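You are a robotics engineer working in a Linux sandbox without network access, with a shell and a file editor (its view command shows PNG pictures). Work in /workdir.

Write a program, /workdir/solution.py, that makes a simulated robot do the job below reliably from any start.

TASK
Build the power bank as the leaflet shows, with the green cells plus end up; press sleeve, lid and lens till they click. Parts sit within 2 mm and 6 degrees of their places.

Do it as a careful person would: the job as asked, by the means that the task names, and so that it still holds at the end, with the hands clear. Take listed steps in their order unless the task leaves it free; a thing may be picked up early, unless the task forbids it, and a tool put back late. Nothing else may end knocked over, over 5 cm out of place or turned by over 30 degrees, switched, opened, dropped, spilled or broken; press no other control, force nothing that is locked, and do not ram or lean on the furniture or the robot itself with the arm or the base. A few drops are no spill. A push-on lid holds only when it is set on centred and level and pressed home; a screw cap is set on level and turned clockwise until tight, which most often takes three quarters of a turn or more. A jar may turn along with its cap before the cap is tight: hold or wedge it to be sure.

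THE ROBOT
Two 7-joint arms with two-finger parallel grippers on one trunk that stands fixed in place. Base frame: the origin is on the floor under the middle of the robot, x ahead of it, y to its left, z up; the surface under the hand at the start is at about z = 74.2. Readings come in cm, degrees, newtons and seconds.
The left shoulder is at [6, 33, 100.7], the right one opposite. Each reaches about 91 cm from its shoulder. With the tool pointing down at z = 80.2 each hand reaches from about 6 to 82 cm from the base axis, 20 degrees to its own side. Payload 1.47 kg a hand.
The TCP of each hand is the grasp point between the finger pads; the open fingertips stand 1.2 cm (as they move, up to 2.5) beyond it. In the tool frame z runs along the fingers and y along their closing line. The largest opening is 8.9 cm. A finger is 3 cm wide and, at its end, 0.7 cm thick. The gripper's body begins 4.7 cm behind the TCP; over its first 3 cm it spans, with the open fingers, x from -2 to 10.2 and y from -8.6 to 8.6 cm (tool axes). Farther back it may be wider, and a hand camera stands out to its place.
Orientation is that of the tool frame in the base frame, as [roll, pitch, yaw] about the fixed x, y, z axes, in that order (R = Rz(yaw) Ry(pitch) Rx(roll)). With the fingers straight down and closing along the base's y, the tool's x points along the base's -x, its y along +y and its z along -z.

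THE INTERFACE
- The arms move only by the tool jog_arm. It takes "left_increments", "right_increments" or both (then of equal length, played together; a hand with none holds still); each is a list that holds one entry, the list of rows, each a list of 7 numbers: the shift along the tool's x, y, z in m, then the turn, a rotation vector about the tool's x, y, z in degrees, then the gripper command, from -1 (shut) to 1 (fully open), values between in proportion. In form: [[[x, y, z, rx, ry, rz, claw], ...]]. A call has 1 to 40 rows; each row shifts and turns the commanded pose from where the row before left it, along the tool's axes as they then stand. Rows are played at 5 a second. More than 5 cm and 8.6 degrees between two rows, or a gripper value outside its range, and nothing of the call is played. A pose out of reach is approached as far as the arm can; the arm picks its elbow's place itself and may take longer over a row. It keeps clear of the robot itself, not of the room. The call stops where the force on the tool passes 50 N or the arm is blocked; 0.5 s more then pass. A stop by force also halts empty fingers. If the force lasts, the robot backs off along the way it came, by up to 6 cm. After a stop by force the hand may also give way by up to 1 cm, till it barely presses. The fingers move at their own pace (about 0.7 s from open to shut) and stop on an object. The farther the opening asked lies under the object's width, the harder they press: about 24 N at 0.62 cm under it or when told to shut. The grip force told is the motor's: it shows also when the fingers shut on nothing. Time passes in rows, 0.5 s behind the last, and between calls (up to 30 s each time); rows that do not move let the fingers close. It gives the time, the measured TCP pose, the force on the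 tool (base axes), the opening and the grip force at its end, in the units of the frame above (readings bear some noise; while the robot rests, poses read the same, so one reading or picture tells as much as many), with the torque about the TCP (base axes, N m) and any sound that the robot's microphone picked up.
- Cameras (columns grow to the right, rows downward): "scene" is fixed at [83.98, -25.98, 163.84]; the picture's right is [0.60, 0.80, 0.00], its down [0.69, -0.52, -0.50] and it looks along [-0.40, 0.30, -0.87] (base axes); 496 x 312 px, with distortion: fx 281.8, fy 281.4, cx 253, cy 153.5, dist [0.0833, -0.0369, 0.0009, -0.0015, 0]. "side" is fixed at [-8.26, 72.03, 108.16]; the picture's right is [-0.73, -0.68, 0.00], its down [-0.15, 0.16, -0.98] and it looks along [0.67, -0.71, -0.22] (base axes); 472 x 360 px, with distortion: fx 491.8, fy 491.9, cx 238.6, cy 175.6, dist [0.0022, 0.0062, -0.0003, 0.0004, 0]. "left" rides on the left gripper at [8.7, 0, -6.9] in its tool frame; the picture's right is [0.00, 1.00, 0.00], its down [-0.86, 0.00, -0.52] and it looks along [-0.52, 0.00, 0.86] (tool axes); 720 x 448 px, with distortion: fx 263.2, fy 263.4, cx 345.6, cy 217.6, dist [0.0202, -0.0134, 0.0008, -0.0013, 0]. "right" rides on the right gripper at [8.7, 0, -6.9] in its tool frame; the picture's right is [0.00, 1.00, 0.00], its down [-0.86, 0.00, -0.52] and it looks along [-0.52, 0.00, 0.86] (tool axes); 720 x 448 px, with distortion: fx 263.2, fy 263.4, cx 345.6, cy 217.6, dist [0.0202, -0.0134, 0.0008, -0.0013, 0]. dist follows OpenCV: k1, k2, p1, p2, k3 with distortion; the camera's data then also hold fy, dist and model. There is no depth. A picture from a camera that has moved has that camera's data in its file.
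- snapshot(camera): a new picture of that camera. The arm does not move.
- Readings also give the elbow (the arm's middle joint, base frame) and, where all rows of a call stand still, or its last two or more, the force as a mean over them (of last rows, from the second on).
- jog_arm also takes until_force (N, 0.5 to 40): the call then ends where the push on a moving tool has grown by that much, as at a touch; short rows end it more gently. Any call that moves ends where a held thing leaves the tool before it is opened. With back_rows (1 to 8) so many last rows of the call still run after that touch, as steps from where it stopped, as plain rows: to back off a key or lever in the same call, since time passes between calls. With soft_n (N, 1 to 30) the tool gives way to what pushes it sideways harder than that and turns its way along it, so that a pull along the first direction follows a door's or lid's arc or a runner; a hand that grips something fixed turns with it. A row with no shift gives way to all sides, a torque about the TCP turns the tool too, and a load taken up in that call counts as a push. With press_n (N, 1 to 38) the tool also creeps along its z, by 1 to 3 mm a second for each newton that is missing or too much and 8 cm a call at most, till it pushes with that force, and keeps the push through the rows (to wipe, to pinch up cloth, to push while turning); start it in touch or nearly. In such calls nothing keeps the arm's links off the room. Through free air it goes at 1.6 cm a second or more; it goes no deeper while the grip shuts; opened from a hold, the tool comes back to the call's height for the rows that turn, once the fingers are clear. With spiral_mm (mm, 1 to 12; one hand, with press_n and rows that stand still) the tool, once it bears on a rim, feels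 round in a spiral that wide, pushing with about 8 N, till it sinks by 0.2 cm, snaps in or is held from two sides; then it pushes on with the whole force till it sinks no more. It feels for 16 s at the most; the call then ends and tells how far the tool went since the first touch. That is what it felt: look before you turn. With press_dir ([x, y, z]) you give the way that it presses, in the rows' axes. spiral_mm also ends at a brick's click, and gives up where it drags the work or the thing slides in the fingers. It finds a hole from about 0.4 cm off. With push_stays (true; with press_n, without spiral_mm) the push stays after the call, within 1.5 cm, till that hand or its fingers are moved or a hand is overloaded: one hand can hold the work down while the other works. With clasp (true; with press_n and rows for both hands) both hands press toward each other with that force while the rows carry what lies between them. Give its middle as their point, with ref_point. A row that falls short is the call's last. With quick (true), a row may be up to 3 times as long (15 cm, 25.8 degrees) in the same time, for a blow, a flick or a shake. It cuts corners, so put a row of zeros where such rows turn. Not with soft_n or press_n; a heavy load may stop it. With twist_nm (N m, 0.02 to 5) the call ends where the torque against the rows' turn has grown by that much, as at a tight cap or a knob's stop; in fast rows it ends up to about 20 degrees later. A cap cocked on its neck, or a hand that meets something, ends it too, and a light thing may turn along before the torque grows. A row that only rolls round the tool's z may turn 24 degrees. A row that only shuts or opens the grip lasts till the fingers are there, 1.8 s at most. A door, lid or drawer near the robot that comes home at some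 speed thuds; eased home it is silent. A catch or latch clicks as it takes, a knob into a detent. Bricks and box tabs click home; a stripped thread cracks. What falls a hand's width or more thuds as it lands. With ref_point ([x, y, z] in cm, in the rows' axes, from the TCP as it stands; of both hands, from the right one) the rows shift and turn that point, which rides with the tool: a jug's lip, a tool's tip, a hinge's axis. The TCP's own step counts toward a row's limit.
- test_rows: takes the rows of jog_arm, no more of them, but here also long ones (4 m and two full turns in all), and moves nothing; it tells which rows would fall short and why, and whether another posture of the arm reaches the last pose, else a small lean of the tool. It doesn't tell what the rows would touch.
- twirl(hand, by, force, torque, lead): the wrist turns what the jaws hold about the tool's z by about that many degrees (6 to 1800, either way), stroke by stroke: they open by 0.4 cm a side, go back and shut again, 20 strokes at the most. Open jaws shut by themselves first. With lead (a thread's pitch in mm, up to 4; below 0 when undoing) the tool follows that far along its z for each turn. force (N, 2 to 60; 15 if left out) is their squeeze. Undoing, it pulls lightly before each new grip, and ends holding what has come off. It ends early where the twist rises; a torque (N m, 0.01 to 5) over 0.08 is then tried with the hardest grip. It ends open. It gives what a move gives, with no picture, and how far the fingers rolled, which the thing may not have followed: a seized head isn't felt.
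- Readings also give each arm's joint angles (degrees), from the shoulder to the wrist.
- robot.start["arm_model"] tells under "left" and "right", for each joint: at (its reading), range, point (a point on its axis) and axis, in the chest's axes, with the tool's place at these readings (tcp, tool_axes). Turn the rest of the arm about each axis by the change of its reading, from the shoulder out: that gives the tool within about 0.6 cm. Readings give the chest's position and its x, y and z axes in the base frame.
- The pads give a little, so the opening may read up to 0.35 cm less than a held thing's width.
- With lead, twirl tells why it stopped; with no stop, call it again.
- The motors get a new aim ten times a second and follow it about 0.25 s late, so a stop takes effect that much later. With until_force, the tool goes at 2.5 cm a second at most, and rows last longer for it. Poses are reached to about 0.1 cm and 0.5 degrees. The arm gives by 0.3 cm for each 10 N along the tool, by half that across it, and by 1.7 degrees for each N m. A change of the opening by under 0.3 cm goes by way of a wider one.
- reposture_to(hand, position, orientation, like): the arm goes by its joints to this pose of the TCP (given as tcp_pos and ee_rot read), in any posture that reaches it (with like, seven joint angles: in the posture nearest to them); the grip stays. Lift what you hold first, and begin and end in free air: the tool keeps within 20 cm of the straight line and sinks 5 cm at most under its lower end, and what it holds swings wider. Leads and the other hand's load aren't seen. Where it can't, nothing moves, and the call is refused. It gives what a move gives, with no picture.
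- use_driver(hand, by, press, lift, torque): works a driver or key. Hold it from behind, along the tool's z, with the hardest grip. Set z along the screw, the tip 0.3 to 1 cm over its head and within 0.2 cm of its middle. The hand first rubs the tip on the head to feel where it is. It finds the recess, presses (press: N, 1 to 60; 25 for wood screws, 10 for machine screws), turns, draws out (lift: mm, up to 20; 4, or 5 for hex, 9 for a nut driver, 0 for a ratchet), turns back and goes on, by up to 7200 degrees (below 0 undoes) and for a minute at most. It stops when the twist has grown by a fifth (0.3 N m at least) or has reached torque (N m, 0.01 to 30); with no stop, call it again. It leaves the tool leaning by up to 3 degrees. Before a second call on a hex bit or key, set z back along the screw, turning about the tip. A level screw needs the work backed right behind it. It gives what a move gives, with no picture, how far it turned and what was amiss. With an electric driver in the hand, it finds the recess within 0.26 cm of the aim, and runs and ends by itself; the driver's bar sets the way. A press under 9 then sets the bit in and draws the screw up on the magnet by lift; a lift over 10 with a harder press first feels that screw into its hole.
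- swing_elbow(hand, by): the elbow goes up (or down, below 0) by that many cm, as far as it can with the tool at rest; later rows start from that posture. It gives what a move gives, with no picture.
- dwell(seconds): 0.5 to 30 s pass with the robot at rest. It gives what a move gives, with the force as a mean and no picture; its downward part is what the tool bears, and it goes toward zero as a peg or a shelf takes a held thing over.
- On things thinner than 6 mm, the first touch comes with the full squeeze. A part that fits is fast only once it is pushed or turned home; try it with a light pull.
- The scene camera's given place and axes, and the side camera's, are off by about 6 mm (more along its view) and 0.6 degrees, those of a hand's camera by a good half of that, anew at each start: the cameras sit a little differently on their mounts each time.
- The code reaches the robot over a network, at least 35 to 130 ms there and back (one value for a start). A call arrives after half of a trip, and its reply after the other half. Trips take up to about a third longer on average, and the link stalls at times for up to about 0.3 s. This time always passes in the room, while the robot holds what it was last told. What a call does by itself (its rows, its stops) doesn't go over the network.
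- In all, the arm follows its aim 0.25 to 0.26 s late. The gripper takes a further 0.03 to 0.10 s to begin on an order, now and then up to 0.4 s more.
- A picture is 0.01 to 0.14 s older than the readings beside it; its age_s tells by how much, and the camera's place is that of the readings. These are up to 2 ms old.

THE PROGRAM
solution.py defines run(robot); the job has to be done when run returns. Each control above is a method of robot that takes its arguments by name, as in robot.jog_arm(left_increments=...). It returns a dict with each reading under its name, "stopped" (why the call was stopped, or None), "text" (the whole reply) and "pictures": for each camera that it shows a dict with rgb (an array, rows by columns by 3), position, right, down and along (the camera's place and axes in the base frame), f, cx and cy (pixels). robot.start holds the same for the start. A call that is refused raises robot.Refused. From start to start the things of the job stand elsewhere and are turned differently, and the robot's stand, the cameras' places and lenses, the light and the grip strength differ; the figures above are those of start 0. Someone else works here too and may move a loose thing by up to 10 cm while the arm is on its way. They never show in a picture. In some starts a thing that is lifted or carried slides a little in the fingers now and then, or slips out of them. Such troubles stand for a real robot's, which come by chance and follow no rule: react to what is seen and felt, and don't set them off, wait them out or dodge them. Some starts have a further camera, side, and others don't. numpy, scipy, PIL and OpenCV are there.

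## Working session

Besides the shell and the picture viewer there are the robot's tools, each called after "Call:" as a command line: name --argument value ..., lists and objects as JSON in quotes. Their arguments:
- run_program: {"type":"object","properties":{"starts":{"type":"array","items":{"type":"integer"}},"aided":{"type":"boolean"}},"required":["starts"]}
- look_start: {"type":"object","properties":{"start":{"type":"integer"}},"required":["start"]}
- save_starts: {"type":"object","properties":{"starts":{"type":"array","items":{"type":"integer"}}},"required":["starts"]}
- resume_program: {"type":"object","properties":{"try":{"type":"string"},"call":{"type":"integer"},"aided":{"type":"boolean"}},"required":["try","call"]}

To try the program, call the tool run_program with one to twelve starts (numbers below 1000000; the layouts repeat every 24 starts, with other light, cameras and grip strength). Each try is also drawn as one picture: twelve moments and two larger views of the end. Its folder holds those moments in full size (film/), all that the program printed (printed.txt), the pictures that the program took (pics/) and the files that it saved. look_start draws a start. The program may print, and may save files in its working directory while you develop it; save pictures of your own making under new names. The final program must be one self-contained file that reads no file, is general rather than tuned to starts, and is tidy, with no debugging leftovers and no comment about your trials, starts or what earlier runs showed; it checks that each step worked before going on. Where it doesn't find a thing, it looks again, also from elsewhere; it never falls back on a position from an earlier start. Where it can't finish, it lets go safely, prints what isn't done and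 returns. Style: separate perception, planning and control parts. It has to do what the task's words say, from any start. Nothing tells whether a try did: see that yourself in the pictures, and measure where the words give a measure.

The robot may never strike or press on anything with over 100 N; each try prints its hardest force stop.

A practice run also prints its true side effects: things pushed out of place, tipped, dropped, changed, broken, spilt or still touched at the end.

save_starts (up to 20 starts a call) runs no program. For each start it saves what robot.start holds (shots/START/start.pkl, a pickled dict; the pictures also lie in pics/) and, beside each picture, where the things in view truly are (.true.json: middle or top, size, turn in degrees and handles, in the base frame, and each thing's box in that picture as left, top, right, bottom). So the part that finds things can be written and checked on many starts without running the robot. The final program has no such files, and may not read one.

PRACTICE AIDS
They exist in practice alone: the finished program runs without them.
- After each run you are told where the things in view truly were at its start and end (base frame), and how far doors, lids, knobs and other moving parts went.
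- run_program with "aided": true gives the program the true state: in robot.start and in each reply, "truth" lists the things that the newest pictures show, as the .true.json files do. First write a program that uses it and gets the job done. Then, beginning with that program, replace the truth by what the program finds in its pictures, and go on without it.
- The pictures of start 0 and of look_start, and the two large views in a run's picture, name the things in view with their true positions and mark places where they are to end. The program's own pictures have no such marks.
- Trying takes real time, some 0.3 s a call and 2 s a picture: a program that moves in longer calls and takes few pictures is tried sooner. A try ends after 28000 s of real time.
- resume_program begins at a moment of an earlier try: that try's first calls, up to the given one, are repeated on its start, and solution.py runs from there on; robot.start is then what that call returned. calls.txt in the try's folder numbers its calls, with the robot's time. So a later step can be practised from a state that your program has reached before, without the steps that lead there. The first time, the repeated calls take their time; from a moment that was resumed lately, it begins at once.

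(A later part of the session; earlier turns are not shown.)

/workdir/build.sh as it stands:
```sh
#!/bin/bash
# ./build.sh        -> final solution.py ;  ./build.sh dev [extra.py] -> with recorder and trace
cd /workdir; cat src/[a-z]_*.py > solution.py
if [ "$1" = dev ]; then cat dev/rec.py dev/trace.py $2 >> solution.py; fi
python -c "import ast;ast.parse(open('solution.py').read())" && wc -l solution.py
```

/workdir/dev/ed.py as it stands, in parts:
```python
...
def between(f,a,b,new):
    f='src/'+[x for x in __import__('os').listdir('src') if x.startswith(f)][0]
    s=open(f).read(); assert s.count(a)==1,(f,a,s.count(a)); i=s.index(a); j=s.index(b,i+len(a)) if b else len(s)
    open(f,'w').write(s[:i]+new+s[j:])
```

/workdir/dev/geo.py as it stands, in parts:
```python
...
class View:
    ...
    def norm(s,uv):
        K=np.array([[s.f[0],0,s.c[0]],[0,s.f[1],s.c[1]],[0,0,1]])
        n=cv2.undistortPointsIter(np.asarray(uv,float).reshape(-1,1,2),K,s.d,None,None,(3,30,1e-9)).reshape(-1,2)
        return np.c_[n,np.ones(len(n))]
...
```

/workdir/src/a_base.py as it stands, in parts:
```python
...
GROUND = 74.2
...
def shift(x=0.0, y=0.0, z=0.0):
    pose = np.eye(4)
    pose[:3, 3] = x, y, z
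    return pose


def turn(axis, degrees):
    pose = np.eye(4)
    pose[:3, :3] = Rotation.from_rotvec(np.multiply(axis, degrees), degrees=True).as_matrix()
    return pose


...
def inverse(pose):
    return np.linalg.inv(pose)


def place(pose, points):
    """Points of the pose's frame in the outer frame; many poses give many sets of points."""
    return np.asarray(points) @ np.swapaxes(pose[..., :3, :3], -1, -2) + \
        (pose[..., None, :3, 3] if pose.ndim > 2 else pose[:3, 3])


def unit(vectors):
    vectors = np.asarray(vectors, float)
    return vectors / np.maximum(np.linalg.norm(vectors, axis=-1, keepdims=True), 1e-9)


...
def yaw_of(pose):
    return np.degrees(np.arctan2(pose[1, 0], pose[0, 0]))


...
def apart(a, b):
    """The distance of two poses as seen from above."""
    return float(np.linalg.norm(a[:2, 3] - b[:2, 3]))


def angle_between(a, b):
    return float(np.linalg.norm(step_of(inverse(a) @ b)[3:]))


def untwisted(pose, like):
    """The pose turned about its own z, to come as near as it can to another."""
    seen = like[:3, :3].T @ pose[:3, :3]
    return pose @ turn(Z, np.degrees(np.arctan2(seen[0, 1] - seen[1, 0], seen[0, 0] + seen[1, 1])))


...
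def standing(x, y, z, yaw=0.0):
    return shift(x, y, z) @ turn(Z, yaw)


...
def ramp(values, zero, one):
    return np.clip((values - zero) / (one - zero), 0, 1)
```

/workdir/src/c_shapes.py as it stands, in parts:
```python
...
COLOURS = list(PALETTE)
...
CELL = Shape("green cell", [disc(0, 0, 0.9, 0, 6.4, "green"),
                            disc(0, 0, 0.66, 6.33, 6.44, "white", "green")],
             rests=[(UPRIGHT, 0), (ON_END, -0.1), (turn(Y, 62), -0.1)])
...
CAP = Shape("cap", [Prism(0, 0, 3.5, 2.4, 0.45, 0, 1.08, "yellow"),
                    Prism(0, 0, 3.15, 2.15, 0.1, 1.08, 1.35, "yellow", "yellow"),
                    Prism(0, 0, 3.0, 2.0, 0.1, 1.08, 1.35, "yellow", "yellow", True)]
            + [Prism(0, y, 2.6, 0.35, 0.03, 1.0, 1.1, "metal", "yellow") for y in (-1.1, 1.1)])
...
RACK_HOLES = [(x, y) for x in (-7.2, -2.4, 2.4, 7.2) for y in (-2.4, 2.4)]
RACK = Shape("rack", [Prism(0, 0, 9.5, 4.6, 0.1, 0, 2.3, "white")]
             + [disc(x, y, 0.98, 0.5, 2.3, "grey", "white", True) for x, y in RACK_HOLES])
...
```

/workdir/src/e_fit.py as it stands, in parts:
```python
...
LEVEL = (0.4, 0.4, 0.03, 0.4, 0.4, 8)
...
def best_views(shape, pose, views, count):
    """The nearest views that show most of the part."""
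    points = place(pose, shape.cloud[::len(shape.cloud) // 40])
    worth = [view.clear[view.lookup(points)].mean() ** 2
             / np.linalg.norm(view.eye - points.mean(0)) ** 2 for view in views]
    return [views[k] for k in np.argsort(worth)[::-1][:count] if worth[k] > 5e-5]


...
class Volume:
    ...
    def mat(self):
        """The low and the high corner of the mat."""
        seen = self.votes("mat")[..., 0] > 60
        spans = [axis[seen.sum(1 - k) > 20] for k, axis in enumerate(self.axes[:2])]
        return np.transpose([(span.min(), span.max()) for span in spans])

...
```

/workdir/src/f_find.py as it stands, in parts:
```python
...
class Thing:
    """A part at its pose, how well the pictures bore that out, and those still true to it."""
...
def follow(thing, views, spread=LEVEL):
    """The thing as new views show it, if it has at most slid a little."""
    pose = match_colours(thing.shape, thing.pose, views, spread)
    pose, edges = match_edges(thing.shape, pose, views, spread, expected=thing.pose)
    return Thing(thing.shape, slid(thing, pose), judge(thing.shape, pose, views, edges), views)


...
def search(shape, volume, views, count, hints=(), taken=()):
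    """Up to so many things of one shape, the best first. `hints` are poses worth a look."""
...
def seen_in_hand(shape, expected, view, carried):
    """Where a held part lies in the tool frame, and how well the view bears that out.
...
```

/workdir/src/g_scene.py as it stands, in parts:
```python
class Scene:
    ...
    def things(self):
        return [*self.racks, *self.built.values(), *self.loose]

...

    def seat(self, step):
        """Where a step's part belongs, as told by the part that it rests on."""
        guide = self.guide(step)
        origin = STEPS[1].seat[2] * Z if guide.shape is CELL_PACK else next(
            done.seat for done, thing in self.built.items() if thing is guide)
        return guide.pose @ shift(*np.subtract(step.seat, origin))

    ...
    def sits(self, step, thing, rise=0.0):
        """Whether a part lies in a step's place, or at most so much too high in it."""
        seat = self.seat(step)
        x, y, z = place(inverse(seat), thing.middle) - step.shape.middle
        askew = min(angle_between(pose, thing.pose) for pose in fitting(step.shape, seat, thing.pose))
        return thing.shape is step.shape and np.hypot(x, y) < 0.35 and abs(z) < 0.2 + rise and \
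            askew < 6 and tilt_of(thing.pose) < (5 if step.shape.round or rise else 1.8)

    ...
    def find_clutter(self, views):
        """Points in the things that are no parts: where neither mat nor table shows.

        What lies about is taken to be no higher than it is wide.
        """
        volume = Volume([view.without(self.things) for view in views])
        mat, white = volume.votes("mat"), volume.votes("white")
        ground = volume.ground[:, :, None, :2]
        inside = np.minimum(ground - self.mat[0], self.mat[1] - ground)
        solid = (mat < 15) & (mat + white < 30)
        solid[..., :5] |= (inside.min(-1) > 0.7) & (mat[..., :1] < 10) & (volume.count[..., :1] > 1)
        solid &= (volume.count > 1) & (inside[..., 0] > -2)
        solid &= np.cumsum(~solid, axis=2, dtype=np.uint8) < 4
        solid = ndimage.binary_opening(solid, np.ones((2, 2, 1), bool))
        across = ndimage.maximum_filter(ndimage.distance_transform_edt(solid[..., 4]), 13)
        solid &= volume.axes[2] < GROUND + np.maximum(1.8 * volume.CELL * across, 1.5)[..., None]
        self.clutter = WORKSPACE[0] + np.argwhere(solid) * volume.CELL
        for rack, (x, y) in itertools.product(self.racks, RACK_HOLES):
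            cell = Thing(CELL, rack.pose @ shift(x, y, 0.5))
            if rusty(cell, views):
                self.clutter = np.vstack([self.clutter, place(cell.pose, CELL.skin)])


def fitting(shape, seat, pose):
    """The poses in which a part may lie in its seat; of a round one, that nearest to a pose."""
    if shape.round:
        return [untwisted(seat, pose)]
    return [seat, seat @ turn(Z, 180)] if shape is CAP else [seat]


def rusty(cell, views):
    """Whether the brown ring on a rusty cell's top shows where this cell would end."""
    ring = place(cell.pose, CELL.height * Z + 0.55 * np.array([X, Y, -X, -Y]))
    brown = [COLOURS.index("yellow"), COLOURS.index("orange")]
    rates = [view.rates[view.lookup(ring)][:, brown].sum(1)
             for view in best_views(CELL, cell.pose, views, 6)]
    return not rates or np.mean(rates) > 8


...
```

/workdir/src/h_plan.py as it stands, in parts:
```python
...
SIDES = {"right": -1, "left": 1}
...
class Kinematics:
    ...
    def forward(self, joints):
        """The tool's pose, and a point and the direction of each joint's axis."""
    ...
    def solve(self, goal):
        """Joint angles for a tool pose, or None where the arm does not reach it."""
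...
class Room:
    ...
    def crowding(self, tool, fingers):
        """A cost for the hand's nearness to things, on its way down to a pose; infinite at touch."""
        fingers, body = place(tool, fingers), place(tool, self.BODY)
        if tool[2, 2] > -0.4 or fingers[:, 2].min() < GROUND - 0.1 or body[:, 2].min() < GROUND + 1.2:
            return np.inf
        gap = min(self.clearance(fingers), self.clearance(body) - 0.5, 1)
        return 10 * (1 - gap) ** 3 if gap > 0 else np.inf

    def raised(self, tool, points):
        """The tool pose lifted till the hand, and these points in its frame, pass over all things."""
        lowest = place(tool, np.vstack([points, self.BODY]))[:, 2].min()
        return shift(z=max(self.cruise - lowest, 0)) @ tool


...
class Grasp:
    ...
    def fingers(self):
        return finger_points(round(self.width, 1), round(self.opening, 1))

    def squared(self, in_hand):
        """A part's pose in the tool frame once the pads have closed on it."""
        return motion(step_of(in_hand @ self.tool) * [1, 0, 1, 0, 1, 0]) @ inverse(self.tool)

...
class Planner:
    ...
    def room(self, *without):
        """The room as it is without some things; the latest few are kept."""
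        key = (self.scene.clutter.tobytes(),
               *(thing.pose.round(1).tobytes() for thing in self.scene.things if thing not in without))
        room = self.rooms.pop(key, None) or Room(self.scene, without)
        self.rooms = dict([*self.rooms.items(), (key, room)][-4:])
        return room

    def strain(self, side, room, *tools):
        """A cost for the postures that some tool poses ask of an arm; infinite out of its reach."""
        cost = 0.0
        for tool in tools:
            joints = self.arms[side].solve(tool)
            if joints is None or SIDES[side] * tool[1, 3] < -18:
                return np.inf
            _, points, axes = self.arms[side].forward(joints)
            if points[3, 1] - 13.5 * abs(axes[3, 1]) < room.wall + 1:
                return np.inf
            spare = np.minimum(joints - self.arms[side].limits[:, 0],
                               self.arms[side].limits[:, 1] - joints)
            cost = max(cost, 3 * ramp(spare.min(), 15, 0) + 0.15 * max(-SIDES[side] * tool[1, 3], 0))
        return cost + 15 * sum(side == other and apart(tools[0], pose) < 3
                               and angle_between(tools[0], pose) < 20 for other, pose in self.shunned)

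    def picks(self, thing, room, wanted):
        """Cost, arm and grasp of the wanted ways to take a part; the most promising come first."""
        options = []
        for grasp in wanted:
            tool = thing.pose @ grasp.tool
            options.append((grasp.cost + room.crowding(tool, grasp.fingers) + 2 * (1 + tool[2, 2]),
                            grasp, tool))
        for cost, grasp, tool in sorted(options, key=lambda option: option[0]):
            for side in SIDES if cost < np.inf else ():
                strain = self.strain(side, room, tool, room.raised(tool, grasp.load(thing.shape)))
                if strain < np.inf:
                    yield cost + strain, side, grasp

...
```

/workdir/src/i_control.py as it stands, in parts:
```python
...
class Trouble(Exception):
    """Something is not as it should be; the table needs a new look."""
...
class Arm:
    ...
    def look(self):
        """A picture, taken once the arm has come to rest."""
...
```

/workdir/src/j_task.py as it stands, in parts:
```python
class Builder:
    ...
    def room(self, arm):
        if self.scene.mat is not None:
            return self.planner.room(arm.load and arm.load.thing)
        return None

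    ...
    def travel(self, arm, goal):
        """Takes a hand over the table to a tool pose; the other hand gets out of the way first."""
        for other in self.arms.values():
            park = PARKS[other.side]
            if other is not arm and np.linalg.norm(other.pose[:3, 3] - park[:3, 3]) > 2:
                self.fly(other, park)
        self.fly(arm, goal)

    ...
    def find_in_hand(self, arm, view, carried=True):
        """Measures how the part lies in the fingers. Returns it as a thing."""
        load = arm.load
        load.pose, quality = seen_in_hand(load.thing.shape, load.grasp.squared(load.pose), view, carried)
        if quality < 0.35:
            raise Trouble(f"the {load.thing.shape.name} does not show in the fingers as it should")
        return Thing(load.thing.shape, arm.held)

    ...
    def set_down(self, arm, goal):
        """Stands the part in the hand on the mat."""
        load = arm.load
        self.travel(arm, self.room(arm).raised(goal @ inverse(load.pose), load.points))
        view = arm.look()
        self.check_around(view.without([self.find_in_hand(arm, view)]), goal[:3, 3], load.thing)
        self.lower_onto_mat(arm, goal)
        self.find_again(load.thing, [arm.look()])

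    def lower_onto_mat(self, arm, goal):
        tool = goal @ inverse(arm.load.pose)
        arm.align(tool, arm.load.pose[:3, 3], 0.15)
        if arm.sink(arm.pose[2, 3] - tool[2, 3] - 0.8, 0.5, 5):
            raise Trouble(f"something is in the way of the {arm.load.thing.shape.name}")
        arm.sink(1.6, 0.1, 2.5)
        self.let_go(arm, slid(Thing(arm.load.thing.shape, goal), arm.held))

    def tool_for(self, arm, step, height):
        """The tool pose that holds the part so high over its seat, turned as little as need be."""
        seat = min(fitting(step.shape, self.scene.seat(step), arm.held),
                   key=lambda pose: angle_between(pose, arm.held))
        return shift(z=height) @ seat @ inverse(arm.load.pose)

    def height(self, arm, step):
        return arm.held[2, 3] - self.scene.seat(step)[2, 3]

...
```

```bash
cd /workdir && awk 'length>100 {print FILENAME":"FNR": "$0}' src/*.py
```

```text
src/c_shapes.py:82:             layers = self.voxels[:, :, slice(*np.searchsorted(z, [p.bottom, p.top + p.hollow / 10]))]
src/d_view.py:49:                                        np.array(self.bend), None, None, (3, 20, 1e-8)).reshape(-1, 2)
src/d_view.py:133:             shown &= np.maximum(enter, 0) + 0.25 / np.linalg.norm(way, axis=1) > np.minimum(leave, 1)
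src/e_fit.py:169:             sums, count = np.zeros((len(flat), len(COLOURS)), np.uint16), np.zeros(len(flat), np.uint8)
src/f_find.py:57:         seen = max(seen, follow(follow(thing, views, np.multiply(LEVEL, (3, 3, 1, 1, 1, 2))), views),
src/g_scene.py:22:         return [shape for shape in dict.fromkeys(needed) if known.count(shape) < needed.count(shape)]
src/g_scene.py:41:         askew = min(angle_between(pose, thing.pose) for pose in fitting(step.shape, seat, thing.pose))
src/g_scene.py:47:         return next((thing for thing in self.loose if self.sits(step, thing, 0.3 * bool(step.catches))), None)
src/g_scene.py:98:         self.racks = [follow(replace(rack, pose=standing(*rack.pose[:2, 3], GROUND, yaw_of(rack.pose))),
src/g_scene.py:106:                 hints += [rack.pose @ shift(x, y, 0.5) for rack in self.racks for x, y in RACK_HOLES]
src/g_scene.py:177:     """The middle of the leaflet's lower edge: the darkest thin line of its length behind the mat."""
src/h_plan.py:111:         return tuple(np.moveaxis(np.rint((inside - self.CORNERS[0]) / self.CELL).astype(int), -1, 0))
src/h_plan.py:117:         """A cost for the hand's nearness to things, on its way down to a pose; infinite at touch."""
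src/h_plan.py:119:         if tool[2, 2] > -0.4 or fingers[:, 2].min() < GROUND - 0.1 or body[:, 2].min() < GROUND + 1.2:
src/h_plan.py:125:         """The tool pose lifted till the hand, and these points in its frame, pass over all things."""
src/h_plan.py:215:                *(thing.pose.round(1).tobytes() for thing in self.scene.things if thing not in without))
src/h_plan.py:232:             cost = max(cost, 3 * ramp(spare.min(), 15, 0) + 0.15 * max(-SIDES[side] * tool[1, 3], 0))
src/h_plan.py:234:                                and angle_between(tools[0], pose) < 20 for other, pose in self.shunned)
src/h_plan.py:278:         """Free places on the mat near a point, the best first; so much space round them is ample."""
src/h_plan.py:288:         """Cost and pose of ways to set a held part down in a rest, at the first site that has any."""
src/h_plan.py:394:                 options.append((abs(pitch - 10) / 20 + abs(stray) / 15 + room.crowding(tool, fingers)
src/i_control.py:81:         """Goes straight to a tool pose in rows of a given length. Returns whether it was stopped."""
src/i_control.py:97:         """Brings a point of the tool frame over where it lies in a goal pose, keeping the height."""
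src/j_task.py:115:         load.pose, quality = seen_in_hand(load.thing.shape, load.grasp.squared(load.pose), view, carried)
src/j_task.py:202:         """Measures the bank and the part in the hand from two places, ending close over the bank."""
src/j_task.py:282:         """Looks at a part in its place from two sides, and counts it as built in if it sits well."""
src/j_task.py:330:                 self.travel(arm, self.room(arm).raised(goal @ inverse(arm.load.pose), arm.load.points))
```

```bash
cd /workdir && cat > /tmp/p.py <<'EOF'
import sys; sys.path.insert(0,'dev'); from ed import *
sub('c','''            layers = self.voxels[:, :, slice(*np.searchsorted(z, [p.bottom, p.top + p.hollow / 10]))]
''','''            low, high = np.searchsorted(z, [p.bottom, p.top + p.hollow / 10])
            layers = self.voxels[:, :, low:high]
''')
sub('d','''np.array(self.bend), None, None, (3, 20, 1e-8)).reshape(-1, 2)
        return unit(np.c_[flat, np.ones(len(flat))])''','''np.array(self.bend), None, None, (3, 20, 1e-8))
        return unit(np.c_[flat.reshape(-1, 2), np.ones(len(flat))])''')
sub('d','''            shown &= np.maximum(enter, 0) + 0.25 / np.linalg.norm(way, axis=1) > np.minimum(leave, 1)
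''','''            graze = 0.25 / np.linalg.norm(way, axis=1)
            shown &= np.maximum(enter, 0) + graze > np.minimum(leave, 1)
''')
sub('e','''            sums, count = np.zeros((len(flat), len(COLOURS)), np.uint16), np.zeros(len(flat), np.uint8)
''','''            sums = np.zeros((len(flat), len(COLOURS)), np.uint16)
            count = np.zeros(len(flat), np.uint8)
''')
sub('f','''        seen = max(seen, follow(follow(thing, views, np.multiply(LEVEL, (3, 3, 1, 1, 1, 2))), views),
                   key=lambda found: found.quality)
''','''        farther = follow(thing, views, np.multiply(LEVEL, (3, 3, 1, 1, 1, 2)))
        seen = max(seen, follow(farther, views), key=lambda found: found.quality)
''')
sub('g','''        return [shape for shape in dict.fromkeys(needed) if known.count(shape) < needed.count(shape)]
''','''        return {shape for shape in needed if known.count(shape) < needed.count(shape)}
''')
sub('g','''        askew = min(angle_between(pose, thing.pose) for pose in fitting(step.shape, seat, thing.pose))
''','''        askew = angle_between(fitting(step.shape, seat, thing.pose), thing.pose)
''')
sub('g','''        return next((thing for thing in self.loose if self.sits(step, thing, 0.3 * bool(step.catches))), None)
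''','''        rise = 0.3 if step.catches else 0.0
        return next((thing for thing in self.loose if self.sits(step, thing, rise)), None)
''')
between('g','def fitting(','def rusty(','''def fitting(shape, seat, pose):
    """Of the poses in which a part may lie in its seat, the one nearest to a given pose."""
    if shape.round:
        return untwisted(seat, pose)
    return seat @ turn(Z, 180) if shape is CAP and seat[:3, 0] @ pose[:3, 0] < 0 else seat


''')
sub('j','''        seat = min(fitting(step.shape, self.scene.seat(step), arm.held),
                   key=lambda pose: angle_between(pose, arm.held))
''','''        seat = fitting(step.shape, self.scene.seat(step), arm.held)
''')
sub('g','''        self.racks = [follow(replace(rack, pose=standing(*rack.pose[:2, 3], GROUND, yaw_of(rack.pose))),
                             rack.views) for rack in search(RACK, volume, views, 1)]
''','''        self.racks = [follow(Thing(RACK, standing(*rack.pose[:2, 3], GROUND, yaw_of(rack.pose))),
                             rack.views) for rack in search(RACK, volume, views, 1)]
''')
sub('g','''                hints += [rack.pose @ shift(x, y, 0.5) for rack in self.racks for x, y in RACK_HOLES]
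''','''                hints += self.rack_places()
''')
sub('g','''        for rack, (x, y) in itertools.product(self.racks, RACK_HOLES):
            cell = Thing(CELL, rack.pose @ shift(x, y, 0.5))
            if rusty(cell, views):
                self.clutter = np.vstack([self.clutter, place(cell.pose, CELL.skin)])
''','''        for pose in self.rack_places():
            if rusty(pose, views):
                self.clutter = np.vstack([self.clutter, place(pose, CELL.skin)])
''')
sub('g','''    def seat(self, step):''','''    def rack_places(self):
        """The poses in which a cell can stand in the rack."""
        return [rack.pose @ shift(x, y, 0.5) for rack in self.racks for x, y in RACK_HOLES]

    def seat(self, step):''')
sub('g','''def rusty(cell, views):
    """Whether the brown ring on a rusty cell's top shows where this cell would end."""
    ring = place(cell.pose,''','''def rusty(pose, views):
    """Whether the brown ring on a rusty cell's top shows where a cell at this pose would end."""
    ring = place(pose,''')
sub('g','best_views(CELL, cell.pose, views, 6)]','best_views(CELL, pose, views, 6)]')
sub('g','''"""The middle of the leaflet's lower edge: the darkest thin line of its length behind the mat."""''','''"""The middle of the leaflet's lower edge: the darkest line of its length behind the mat."""''')
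sub('h','''        return tuple(np.moveaxis(np.rint((inside - self.CORNERS[0]) / self.CELL).astype(int), -1, 0))
''','''        cells = np.rint((inside - self.CORNERS[0]) / self.CELL).astype(int)
        return cells[..., 0], cells[..., 1]
''')
sub('h','''"""A cost for the hand's nearness to things, on its way down to a pose; infinite at touch."""''','''"""A cost for the hand's nearness to things on its way down to a pose; infinite at touch."""''')
sub('h','''        if tool[2, 2] > -0.4 or fingers[:, 2].min() < GROUND - 0.1 or body[:, 2].min() < GROUND + 1.2:
''','''        if tool[2, 2] > -0.4 or min(fingers[:, 2].min() + 0.1, body[:, 2].min() - 1.2) < GROUND:
''')
sub('h','''"""The tool pose lifted till the hand, and these points in its frame, pass over all things."""''','''"""The tool pose lifted till the hand, and these points in its frame, clear all things."""''')
sub('h','''        key = (self.scene.clutter.tobytes(),
               *(thing.pose.round(1).tobytes() for thing in self.scene.things if thing not in without))
''','''        poses = [thing.pose for thing in self.scene.things if thing not in without]
        key = self.scene.clutter.tobytes(), np.round(poses, 1).tobytes()
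''')
between('h','''            joints = self.arms[side].solve(tool)
            if joints is None or SIDES''','    def picks(','''            joints, across = arm.solve(tool), -SIDES[side] * tool[1, 3]
            if joints is None or across > 18:
                return np.inf
            _, points, axes = arm.forward(joints)
            if points[3, 1] - 13.5 * abs(axes[3, 1]) < room.wall + 1:
                return np.inf
            spare = np.minimum(joints - arm.limits[:, 0], arm.limits[:, 1] - joints)
            cost = max(cost, 3 * ramp(spare.min(), 15, 0) + 0.15 * max(across, 0))
        return cost + 15 * sum(apart(tools[0], pose) < 3 and angle_between(tools[0], pose) < 20
                               for other, pose in self.shunned if other == side)

''')
sub('h','''        cost = 0.0
        for tool in tools:''','''        arm, cost = self.arms[side], 0.0
        for tool in tools:''')
sub('h','''"""Free places on the mat near a point, the best first; so much space round them is ample."""''','''"""Free places on the mat near a point, the best first; `space` round them is ample."""''')
sub('h','''"""Cost and pose of ways to set a held part down in a rest, at the first site that has any."""''','''"""Cost and pose of the ways to set a held part down in a rest, site by site."""''')
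sub('h','''                options.append((abs(pitch - 10) / 20 + abs(stray) / 15 + room.crowding(tool, fingers)
                                + 0.1 * max(-SIDES[side] * point[1], 0), side, tool))
''','''                cost = abs(pitch - 10) / 20 + abs(stray) / 15 + max(-SIDES[side] * point[1], 0) / 10
                options.append((cost + room.crowding(tool, fingers), side, tool))
''')
sub('i','''"""Goes straight to a tool pose in rows of a given length. Returns whether it was stopped."""''','''"""Goes straight to a tool pose in rows of some length. Returns whether it was stopped."""''')
sub('i','''"""Brings a point of the tool frame over where it lies in a goal pose, keeping the height."""''','''"""Brings a point of the tool frame over where it lies in a goal pose, on the level."""''')
sub('j','''        load.pose, quality = seen_in_hand(load.thing.shape, load.grasp.squared(load.pose), view, carried)
        if quality < 0.35:
            raise Trouble(f"the {load.thing.shape.name} does not show in the fingers as it should")
        return Thing(load.thing.shape, arm.held)
''','''        load.pose, quality = seen_in_hand(shape, load.grasp.squared(load.pose), view, carried)
        if quality < 0.35:
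            raise Trouble(f"the {shape.name} does not show in the fingers as it should")
        return Thing(shape, arm.held)
''')
sub('j','''Returns it as a thing."""
        load = arm.load
''','''Returns it as a thing."""
        load, shape = arm.load, arm.load.thing.shape
''')
sub('j','''"""Measures the bank and the part in the hand from two places, ending close over the bank."""''','''"""Measures the bank and the held part from two places, ending close over the bank."""''')
sub('j','''"""Looks at a part in its place from two sides, and counts it as built in if it sits well."""''','''"""Looks at a part in its place from two sides; if it sits well, it counts as built in."""''')
sub('j','''                self.travel(arm, self.room(arm).raised(goal @ inverse(arm.load.pose), arm.load.points))
                self.lower_onto_mat''','''                self.carry_over(arm, goal)
                self.lower_onto_mat''')
sub('j','''        self.travel(arm, self.room(arm).raised(goal @ inverse(load.pose), load.points))
        view = arm.look()
''','''        self.carry_over(arm, goal)
        view = arm.look()
''')
sub('j','''    def lower_onto_mat(self, arm, goal):''','''    def carry_over(self, arm, goal):
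        self.travel(arm, self.room(arm).raised(goal @ inverse(arm.load.pose), arm.load.points))

    def lower_onto_mat(self, arm, goal):''')
EOF
python /tmp/p.py && awk 'length>100 {print FILENAME":"FNR": "$0}' src/*.py; ./build.sh dev; python dev/t_plan.py x 2 22; cat dev/sum.sh dev/heard.py dev/slips.py dev/final.py
```

```text
2339 solution.py
2 5s/1 v2 foot r(44,-1 y95 t0)~(44,-3 y-90 t0) c0.0 o6.1;  cell l(75,16 y12 t12)~(40,13 y-97 t12) c2.7 o3.1;  cell l(40,10 y83 t35)~(40,14 y83 t55) c3.6 o3.1
22 8s/2 v2 foot r(69,-3 y114 t0)~(44,-6 y-90 t0) c0.0 o6.1;  cell l(70,36 y98 t45)~(44,22 y-62 t45) c4.8 o3.1;  cell l(52,31 y-88 t16)~(47,21 y45 t45) c7.1 o3.1
#!/bin/bash
# short account of runs
for r in "$@"; do echo "== $r"; grep -E "TROUBLE|HEARD.*pop|NOTSITS|READ|FEEL|PRESS|ENTER False|END| ~ " $r/trace.txt | cut -c1-170; done
from env import *
for run in sorted(sum((glob.glob(a) for a in sys.argv[1:]),[])):
    try: L=load(run,False)
    except Exception as e: print(run,'no log'); continue
    out=[]
    for i,(n,k,r) in enumerate(L):
        if isinstance(r,dict):
            for l in r.get('text','').split('\n'):
                if 'heard' in l: out.append('%d:%s'%(i,l.replace('heard: ','')))
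    print(run[5:],' '.join(out))
from env import *
import re
for run in sorted(sum((glob.glob(a) for a in sys.argv[1:]),[])):
    try: tr=open(run+'/trace.txt').read().split('\n')
    except: continue
    if not any('left the fingers' in l for l in tr): continue
    L=load(run,False); g=0; out=[]
    for l in tr:
        if 'shut' in l: g+=1; sh=int(l.split()[0][1:])
        m=re.match(r'#(\d+) TROUBLE the (.*) has left',l)
        if m:
            i=int(m[1]); n,k,r=L[i]; s=k.get('hand') or ('left' if 'left_increments' in k else 'right')
            out.append('g%d %s %s+%d z%.0f'%(g,m[2][-5:],n[:3],i-sh,r[s+'_tcp_pos'][2]-L[sh][2][s+'_tcp_pos'][2]))
    print(run[5:],'grasps',g,'|',' | '.join(out))
from env import *
for run in sorted(sum((glob.glob(a) for a in sys.argv[1:]),[])):
    L=load(run,False); out=[]
    last={}
    for n,k,r in L:
        if isinstance(r,dict) and r.get('truth'):
            foot=[t for t in r['truth'] if 'foot' in t['name']]
            cells=[t for t in r['truth'] if 'green cell' in t['name']]
            if foot and len(cells)==6 and all(np.linalg.norm(np.subtract(c['centre'],foot[0]['centre']))<3.6 for c in cells): last['cells']=[c['tilt'] for c in cells]
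            for t in r['truth']:
                for key in ('cap','board','sleeve','lid','lens'):
                    if key in t['name']: last[key]=t['tilt']
    print(run,last)
```

Call:
run_program --starts '[24,25,26,27,28,29,30,31]'

```text
start 24: the program ran to its end; ended at 685 s after 458 calls; force stops 0; side effects: none; picture: runs/028_start24/film.png
truly, at the start (base frame, cm): power bank foot middle [38.9, 12.3, 76.0], turned 82.0 degrees; green cell middle [60.4, 30.2, 77.4], turned -48.0 degrees; green cell middle [38.8, 28.2, 77.4], turned 45.0 degrees; green cell middle [40.8, -4.2, 77.4], turned -129.0 degrees; green cell middle [58.9, 26.4, 77.4], turned 90.0 degrees; green cell middle [66.0, 18.5, 77.4], turned -149.0 degrees; green cell middle [56.7, -14.2, 77.4], turned -176.0 degrees; yellow contact cap middle [61.3, 9.6, 74.9], turned 73.0 degrees; green charger board middle [53.4, -21.6, 74.8], turned -118.0 degrees; blue sleeve middle [37.0, -12.4, 78.0], turned -7.0 degrees; white top lid middle [65.4, -19.3, 74.7], turned -100.0 degrees; orange torch lens middle [51.3, -4.2, 74.9], turned -53.0 degrees; rusty cell middle [49.1, 18.1, 77.9], turned -90.0 degrees; rusty cell middle [53.9, 22.9, 77.9], turned -90.0 degrees; cell rack middle [51.5, 20.5, 75.3], turned -90.0 degrees; parts stand middle [43.5, -25.0, 74.8], turned -90.0 degrees
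truly, at the end (base frame, cm): power bank foot middle [38.8, 5.9, 76.0], turned -88.0 degrees; green cell middle [37.7, 3.7, 78.2], turned 104.0 degrees; green cell middle [39.9, 6.0, 78.2], turned -158.0 degrees; green cell middle [39.8, 8.1, 78.2], turned 17.0 degrees; green cell middle [37.6, 8.1, 78.2], turned 53.0 degrees; green cell middle [37.7, 5.9, 78.2], turned -10.0 degrees; green cell middle [40.0, 3.8, 78.2], turned -8.0 degrees; yellow contact cap middle [38.8, 5.9, 81.4], turned -88.0 degrees; green charger board middle [38.8, 6.0, 82.4], turned -88.0 degrees; blue sleeve middle [38.8, 5.9, 78.9], turned -88.0 degrees; white top lid middle [38.8, 5.9, 82.9], turned -88.0 degrees; orange torch lens middle [39.6, 6.0, 83.6], turned 106.0 degrees; cross screwdriver middle [49.5, 40.0, 75.5], turned 0.0 degrees; parts stand middle [43.5, -25.0, 74.8], turned -90.0 degrees; blue face plate middle [49.5, 52.0, 74.6], turned 0.0 degrees; rusty cell middle [53.9, 22.9, 77.9], turned -90.0 degrees
The power bank is built.

start 25: the program ran to its end; ended at 775 s after 484 calls; force stops 0; side effects: none; picture: runs/028_start25/film.png
truly, at the start (base frame, cm): power bank foot middle [57.7, -8.2, 76.0], turned -61.0 degrees; green cell middle [40.0, 19.7, 77.4], turned -91.0 degrees; green cell middle [46.4, 9.8, 77.4], turned 91.0 degrees; green cell middle [48.4, -20.2, 77.4], turned -118.0 degrees; green cell middle [73.7, 21.5, 77.4], turned -7.0 degrees; green cell middle [66.7, 11.5, 77.4], turned -27.0 degrees; green cell middle [47.5, -1.0, 77.4], turned 54.0 degrees; yellow contact cap middle [64.8, -36.1, 74.9], turned -2.0 degrees; green charger board middle [66.6, -11.8, 74.8], turned 95.0 degrees; blue sleeve middle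 [60.9, -21.9, 78.0], turned 173.0 degrees; white top lid middle [67.0, 3.3, 74.7], turned -84.0 degrees; orange torch lens middle [39.8, -25.8, 74.9], turned 49.0 degrees; rusty cell middle [54.1, 13.1, 77.9], turned -90.0 degrees; rusty cell middle [58.9, 17.9, 77.9], turned -90.0 degrees; cell rack middle [56.5, 15.5, 75.3], turned -90.0 degrees; parts stand middle [48.5, -30.0, 74.8], turned -90.0 degrees
truly, at the end (base frame, cm): power bank foot middle [54.2, -9.1, 76.0], turned -90.0 degrees; green cell middle [53.1, -9.1, 78.2], turned -99.0 degrees; green cell middle [55.3, -11.2, 78.2], turned 77.0 degrees; green cell middle [55.3, -9.0, 78.2], turned 45.0 degrees; green cell middle [53.1, -11.2, 78.2], turned -33.0 degrees; green cell middle [53.1, -6.9, 78.2], turned -47.0 degrees; green cell middle [55.3, -6.9, 78.2], turned -136.0 degrees; yellow contact cap middle [54.2, -9.1, 81.4], turned -90.0 degrees; green charger board middle [54.2, -9.1, 82.4], turned -90.0 degrees; blue sleeve middle [54.2, -9.1, 78.9], turned -90.0 degrees; white top lid middle [54.2, -9.1, 82.9], turned -90.0 degrees; orange torch lens middle [55.0, -9.1, 83.6], turned -148.0 degrees; parts stand middle [48.5, -30.0, 74.8], turned -90.0 degrees; cross screwdriver middle [54.5, 35.0, 75.5], turned 0.0 degrees; blue face plate middle [54.5, 47.0, 74.6], turned 0.0 degrees; rusty cell middle [58.9, 17.9, 77.9], turned -90.0 degrees
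The power bank is built.

start 26: the program ran to its end; ended at 907 s after 545 calls; force stops 0; side effects: none; picture: runs/028_start26/film.png
truly, at the start (base frame, cm): power bank foot middle [43.5, -0.6, 76.0], turned 95.0 degrees; green cell middle [41.3, 16.5, 77.4], turned -54.0 degrees; green cell middle [48.9, 18.8, 77.9], turned -86.0 degrees; green cell middle [48.8, -21.5, 77.4], turned 109.0 degrees; green cell middle [75.6, 16.1, 74.9], turned 102.0 degrees; green cell middle [59.6, 18.0, 77.4], turned 179.0 degrees; green cell middle [68.1, -6.3, 77.4], turned -88.0 degrees; yellow contact cap middle [37.9, -16.7, 74.9], turned -100.0 degrees; green charger board middle [61.3, -15.3, 74.8], turned 71.0 degrees; blue sleeve middle [58.2, -0.2, 78.0], turned 46.0 degrees; white top lid middle [35.3, -28.7, 74.7], turned 78.0 degrees; orange torch lens middle [64.3, -32.2, 74.9], turned -63.0 degrees; rusty cell middle [49.2, 14.0, 77.9], turned -86.0 degrees; rusty cell middle [53.7, 19.1, 77.9], turned -86.0 degrees; cell rack middle [51.4, 16.6, 75.3], turned -86.0 degrees; parts stand middle [43.5, -30.0, 74.8], turned -90.0 degrees
truly, at the end (base frame, cm): power bank foot middle [44.4, -4.4, 76.0], turned -89.0 degrees; green cell middle [45.6, -4.3, 78.2], turned 79.0 degrees; green cell middle [45.5, -6.6, 78.2], turned -127.0 degrees; green cell middle [45.5, -2.2, 78.2], turned -74.0 degrees; green cell middle [43.4, -6.6, 78.2], turned -83.0 degrees; green cell middle [43.3, -4.4, 78.2], turned -11.0 degrees; green cell middle [43.3, -2.2, 78.2], turned 76.0 degrees; yellow contact cap middle [44.4, -4.4, 81.4], turned 91.0 degrees; green charger board middle [44.4, -4.4, 82.4], turned -89.0 degrees; blue sleeve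 middle [44.4, -4.4, 78.9], turned -89.0 degrees; white top lid middle [44.4, -4.4, 82.9], turned -89.0 degrees; orange torch lens middle [45.2, -4.4, 83.6], turned 109.0 degrees; cross screwdriver middle [49.5, 35.0, 75.5], turned 0.0 degrees; parts stand middle [43.5, -30.0, 74.8], turned -90.0 degrees; blue face plate middle [49.5, 47.0, 74.6], turned 0.0 degrees; rusty cell middle [53.7, 19.1, 77.9], turned -86.0 degrees
The power bank is built.

start 27: the program ran to its end; ended at 1486 s after 886 calls; force stops 0; side effects: none; picture: runs/028_start27/film.png
truly, at the start (base frame, cm): power bank foot middle [63.4, 8.5, 76.0], turned -164.0 degrees; green cell middle [61.6, 40.1, 74.9], turned 110.0 degrees; green cell middle [50.8, 29.5, 77.4], turned 143.0 degrees; green cell middle [63.4, -9.4, 77.4], turned 102.0 degrees; green cell middle [70.7, 34.5, 77.4], turned -23.0 degrees; green cell middle [78.1, 14.5, 77.4], turned -124.0 degrees; green cell middle [75.3, -5.0, 77.4], turned -71.0 degrees; yellow contact cap middle [49.2, 3.0, 74.9], turned -58.0 degrees; green charger board middle [49.1, 15.3, 74.8], turned 143.0 degrees; blue sleeve middle [67.4, -3.1, 78.0], turned 2.0 degrees; white top lid middle [75.2, -12.1, 74.7], turned -78.0 degrees; orange torch lens middle [51.1, 23.4, 74.9], turned 14.0 degrees; parts stand middle [53.5, -20.0, 74.8], turned -90.0 degrees; rusty cell middle [59.1, 23.1, 77.9], turned -90.0 degrees; rusty cell middle [63.9, 27.9, 77.9], turned -90.0 degrees; cell rack middle [61.5, 25.5, 75.3], turned -90.0 degrees
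truly, at the end (base frame, cm): power bank foot middle [54.9, -7.8, 76.0], turned -93.0 degrees; green cell middle [53.7, -9.9, 78.2], turned -135.0 degrees; green cell middle [55.9, -7.8, 78.2], turned -73.0 degrees; green cell middle [56.1, -5.7, 78.2], turned 162.0 degrees; green cell middle [53.8, -7.7, 78.2], turned -47.0 degrees; green cell middle [55.8, -10.0, 78.2], turned -138.0 degrees; green cell middle [53.9, -5.5, 78.2], turned 75.0 degrees; yellow contact cap middle [54.9, -7.8, 81.4], turned 87.0 degrees; green charger board middle [54.9, -7.8, 82.4], turned -93.0 degrees; blue sleeve middle [54.9, -7.8, 78.9], turned -93.0 degrees; white top lid middle [54.9, -7.8, 82.9], turned -93.0 degrees; orange torch lens middle [55.7, -7.8, 83.6], turned -158.0 degrees; cross screwdriver middle [59.5, 45.0, 75.5], turned 1.0 degrees; rusty cell middle [59.1, 23.1, 77.9], turned -90.0 degrees; parts stand middle [53.5, -20.0, 74.8], turned -90.0 degrees; rusty cell middle [63.9, 27.9, 77.9], turned -90.0 degrees
Looking again, as the foot has left the fingers.
Looking again, as the green cell has left the fingers.
Looking again, as the green cell does not show in the fingers as it should.
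The power bank is built.

start 28: the program ran to its end; ended at 940 s after 598 calls; force stops 0; side effects: none; picture: runs/028_start28/film.png
truly, at the start (base frame, cm): power bank foot middle [65.6, 14.8, 76.0], turned 53.0 degrees; green cell middle [37.3, 27.7, 77.4], turned 113.0 degrees; green cell middle [45.0, 41.8, 76.4], turned 74.0 degrees; green cell middle [49.1, 10.3, 77.4], turned 146.0 degrees; green cell middle [62.4, 36.7, 77.4], turned 152.0 degrees; green cell middle [58.4, 22.6, 77.4], turned -156.0 degrees; green cell middle [59.5, 3.8, 77.4], turned 100.0 degrees; yellow contact cap middle [48.9, -1.0, 74.9], turned 148.0 degrees; green charger board middle [55.1, -22.2, 74.8], turned -7.0 degrees; blue sleeve middle [61.7, -7.9, 78.0], turned -107.0 degrees; white top lid middle [34.4, -19.5, 74.7], turned -51.0 degrees; orange torch lens middle [63.8, 6.7, 74.9], turned 90.0 degrees; rusty cell middle [49.1, 23.1, 77.9], turned -90.0 degrees; rusty cell middle [53.9, 27.9, 77.9], turned -90.0 degrees; cell rack middle [51.5, 25.5, 75.3], turned -90.0 degrees; parts stand middle [43.5, -20.0, 74.8], turned -90.0 degrees
truly, at the end (base frame, cm): power bank foot middle [38.3, 8.3, 76.0], turned -92.0 degrees; green cell middle [39.4, 8.3, 78.2], turned -69.0 degrees; green cell middle [37.1, 6.1, 78.2], turned 134.0 degrees; green cell middle [39.5, 10.5, 78.2], turned -80.0 degrees; green cell middle [37.3, 8.4, 78.2], turned -43.0 degrees; green cell middle [37.3, 10.5, 78.2], turned -91.0 degrees; green cell middle [39.3, 6.1, 78.2], turned -105.0 degrees; yellow contact cap middle [38.3, 8.3, 81.4], turned -92.0 degrees; green charger board middle [38.3, 8.3, 82.4], turned -92.0 degrees; blue sleeve middle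 [38.3, 8.3, 78.9], turned -92.0 degrees; white top lid middle [38.3, 8.3, 82.9], turned -92.0 degrees; orange torch lens middle [39.1, 8.3, 83.6], turned -116.0 degrees; cross screwdriver middle [49.5, 45.0, 75.5], turned 0.0 degrees; rusty cell middle [53.9, 27.9, 77.9], turned -90.0 degrees; rusty cell middle [49.1, 23.1, 77.9], turned -90.0 degrees; parts stand middle [43.5, -20.0, 74.8], turned -90.0 degrees
Looking again, as the green cell has left the fingers.
The power bank is built.

start 29: the program ran to its end; ended at 2395 s after 1301 calls; force stops 0; side effects: none; picture: runs/028_start29/film.png
truly, at the start (base frame, cm): power bank foot middle [52.4, -2.4, 76.0], turned 166.0 degrees; green cell middle [44.8, 30.5, 77.4], turned -12.0 degrees; green cell middle [55.3, 7.4, 77.4], turned 170.0 degrees; green cell middle [61.8, -1.1, 77.4], turned -131.0 degrees; green cell middle [72.0, 29.4, 77.4], turned -126.0 degrees; green cell middle [71.5, 14.8, 75.1], turned 93.0 degrees; green cell middle [64.2, -13.3, 77.4], turned 54.0 degrees; yellow contact cap middle [70.7, -27.2, 74.9], turned 56.0 degrees; green charger board middle [56.4, -12.4, 75.1], turned 145.0 degrees; blue sleeve middle [73.1, 5.6, 78.0], turned -153.0 degrees; white top lid middle [46.8, -29.5, 74.7], turned -175.0 degrees; orange torch lens middle [61.4, 3.1, 74.9], turned 82.0 degrees; rusty cell middle [59.6, 19.1, 77.9], turned -84.0 degrees; rusty cell middle [63.9, 24.4, 77.9], turned -84.0 degrees; cell rack middle [61.7, 21.7, 75.3], turned -84.0 degrees; parts stand middle [54.7, -18.0, 74.8], turned -116.0 degrees
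truly, at the end (base frame, cm): power bank foot middle [48.8, -0.7, 76.0], turned -59.0 degrees; green cell middle [46.7, 0.6, 78.2], turned 155.0 degrees; green cell middle [48.6, 1.7, 78.2], turned -14.0 degrees; green cell middle [49.7, -0.2, 78.2], turned 19.0 degrees; green cell middle [47.8, -1.3, 78.2], turned 97.0 degrees; green cell middle [49.0, -3.2, 78.2], turned -12.0 degrees; green cell middle [50.9, -2.1, 78.2], turned -132.0 degrees; yellow contact cap middle [48.8, -0.7, 81.4], turned 121.0 degrees; green charger board middle [48.8, -0.7, 82.4], turned 121.0 degrees; blue sleeve middle [48.8, -0.7, 78.8], turned 121.0 degrees; white top lid middle [46.8, -29.5, 74.7], turned -175.0 degrees; orange torch lens middle [61.4, 3.1, 74.9], turned 82.0 degrees; cross screwdriver middle [59.5, 40.0, 75.5], turned 0.0 degrees; blue face plate middle [59.5, 52.0, 74.6], turned 0.0 degrees; parts stand middle [54.7, -18.0, 74.8], turned -116.0 degrees; rusty cell middle [59.6, 19.1, 77.9], turned -84.0 degrees
Looking again, as the foot has left the fingers.
Looking again, as the cap has left the fingers.
Looking again, as the bank does not show where it should be.
Looking again, as the foot is not to be found.
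Looking again, as the foot is not to be found.
Looking again, as the foot is not to be found.
Looking again, as the foot is not to be found.
Not built in: foot, green cell, green cell, green cell, green cell, green cell, green cell, cap, board, sleeve, lid, lens.

start 30: the program ran to its end; ended at 1700 s after 1048 calls; force stops 0; side effects: none; picture: runs/028_start30/film.png
truly, at the start (base frame, cm): power bank foot middle [45.5, 2.9, 76.0], turned 175.0 degrees; green cell middle [48.0, 36.9, 76.2], turned -130.0 degrees; green cell middle [42.6, 25.1, 77.4], turned -95.0 degrees; green cell middle [51.6, 8.5, 77.4], turned 174.0 degrees; green cell middle [61.3, 26.1, 77.4], turned 108.0 degrees; green cell middle [55.3, 18.0, 77.9], turned -88.0 degrees; green cell middle [54.4, -1.0, 77.4], turned 88.0 degrees; yellow contact cap middle [61.4, -3.4, 74.9], turned 104.0 degrees; green charger board middle [53.5, -18.2, 75.8], turned 12.0 degrees; blue sleeve middle [66.7, -18.8, 78.0], turned -89.0 degrees; white top lid middle [55.3, -17.6, 74.7], turned -102.0 degrees; orange torch lens middle [37.8, -9.4, 74.9], turned -149.0 degrees; parts stand middle [43.5, -25.0, 74.8], turned -90.0 degrees; rusty cell middle [50.5, 17.8, 77.9], turned -88.0 degrees; rusty cell middle [55.1, 22.8, 77.9], turned -88.0 degrees; cell rack middle [52.8, 20.3, 75.3], turned -88.0 degrees
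truly, at the end (base frame, cm): power bank foot middle [43.6, 0.8, 76.0], turned -91.0 degrees; green cell middle [42.5, -1.4, 78.2], turned 28.0 degrees; green cell middle [42.5, 3.0, 78.2], turned 74.0 degrees; green cell middle [44.7, 0.7, 78.2], turned -55.0 degrees; green cell middle [42.5, 0.8, 78.2], turned -79.0 degrees; green cell middle [44.6, -1.5, 78.2], turned 157.0 degrees; green cell middle [44.8, 3.0, 78.2], turned -106.0 degrees; yellow contact cap middle [43.6, 0.8, 81.4], turned -91.0 degrees; green charger board middle [43.6, 0.8, 82.4], turned -91.0 degrees; blue sleeve middle [43.6, 0.8, 78.9], turned -91.0 degrees; white top lid middle [43.6, 0.8, 82.9], turned -91.0 degrees; orange torch lens middle [44.4, 0.8, 83.6], turned 149.0 degrees; cross screwdriver middle [49.5, 40.0, 75.5], turned 0.0 degrees; parts stand middle [43.5, -25.0, 74.8], turned -90.0 degrees; blue face plate middle [49.5, 52.0, 74.6], turned 0.0 degrees; rusty cell middle [55.1, 22.8, 77.9], turned -88.0 degrees
Looking again, as the green cell has left the fingers.
Looking again, as the green cell has left the fingers.
Looking again, as the green cell does not show where it should be.
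Looking again, as the green cell has left the fingers.
Looking again, as the board has left the fingers.
Looking again, as the board does not show where it should be.
The power bank is built.

start 31: the program ran to its end; ended at 864 s after 562 calls; force stops 0; side effects: none; picture: runs/028_start31/film.png
truly, at the start (base frame, cm): power bank foot middle [45.0, 16.6, 76.0], turned -121.0 degrees; green cell middle [38.8, 26.2, 77.4], turned 153.0 degrees; green cell middle [54.1, 17.9, 77.9], turned -90.0 degrees; green cell middle [39.1, -3.4, 77.4], turned 180.0 degrees; green cell middle [65.0, 19.7, 77.4], turned -25.0 degrees; green cell middle [66.9, -3.2, 77.4], turned -83.0 degrees; green cell middle [60.2, 2.2, 77.4], turned 105.0 degrees; yellow contact cap middle [41.3, -20.6, 74.9], turned -27.0 degrees; green charger board middle [45.7, -11.0, 74.8], turned -10.0 degrees; blue sleeve middle [62.0, -35.5, 78.0], turned 138.0 degrees; white top lid middle [58.9, -8.6, 74.7], turned -95.0 degrees; orange torch lens middle [46.3, -5.4, 74.9], turned 142.0 degrees; parts stand middle [48.5, -30.0, 74.8], turned -90.0 degrees; rusty cell middle [54.1, 13.1, 77.9], turned -90.0 degrees; rusty cell middle [58.9, 17.9, 77.9], turned -90.0 degrees; cell rack middle [56.5, 15.5, 75.3], turned -90.0 degrees
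truly, at the end (base frame, cm): power bank foot middle [43.1, 4.7, 76.0], turned -95.0 degrees; green cell middle [42.2, 7.0, 78.2], turned -49.0 degrees; green cell middle [44.1, 4.5, 78.2], turned 130.0 degrees; green cell middle [44.4, 6.7, 78.2], turned -19.0 degrees; green cell middle [41.8, 2.6, 78.2], turned 136.0 degrees; green cell middle [42.0, 4.8, 78.2], turned 60.0 degrees; green cell middle [44.0, 2.4, 78.2], turned -111.0 degrees; yellow contact cap middle [43.1, 4.7, 81.4], turned 84.0 degrees; green charger board middle [43.1, 4.6, 82.4], turned -96.0 degrees; blue sleeve middle [43.1, 4.7, 78.9], turned -96.0 degrees; white top lid middle [43.1, 4.7, 82.9], turned -96.0 degrees; orange torch lens middle [43.9, 4.6, 83.6], turned 61.0 degrees; parts stand middle [48.5, -30.0, 74.8], turned -90.0 degrees; cross screwdriver middle [54.5, 35.0, 75.5], turned 0.0 degrees; blue face plate middle [54.5, 47.0, 74.6], turned 0.0 degrees; rusty cell middle [58.9, 17.9, 77.9], turned -90.0 degrees
Looking again, as the sleeve is no longer where it was.
The power bank is built.
```

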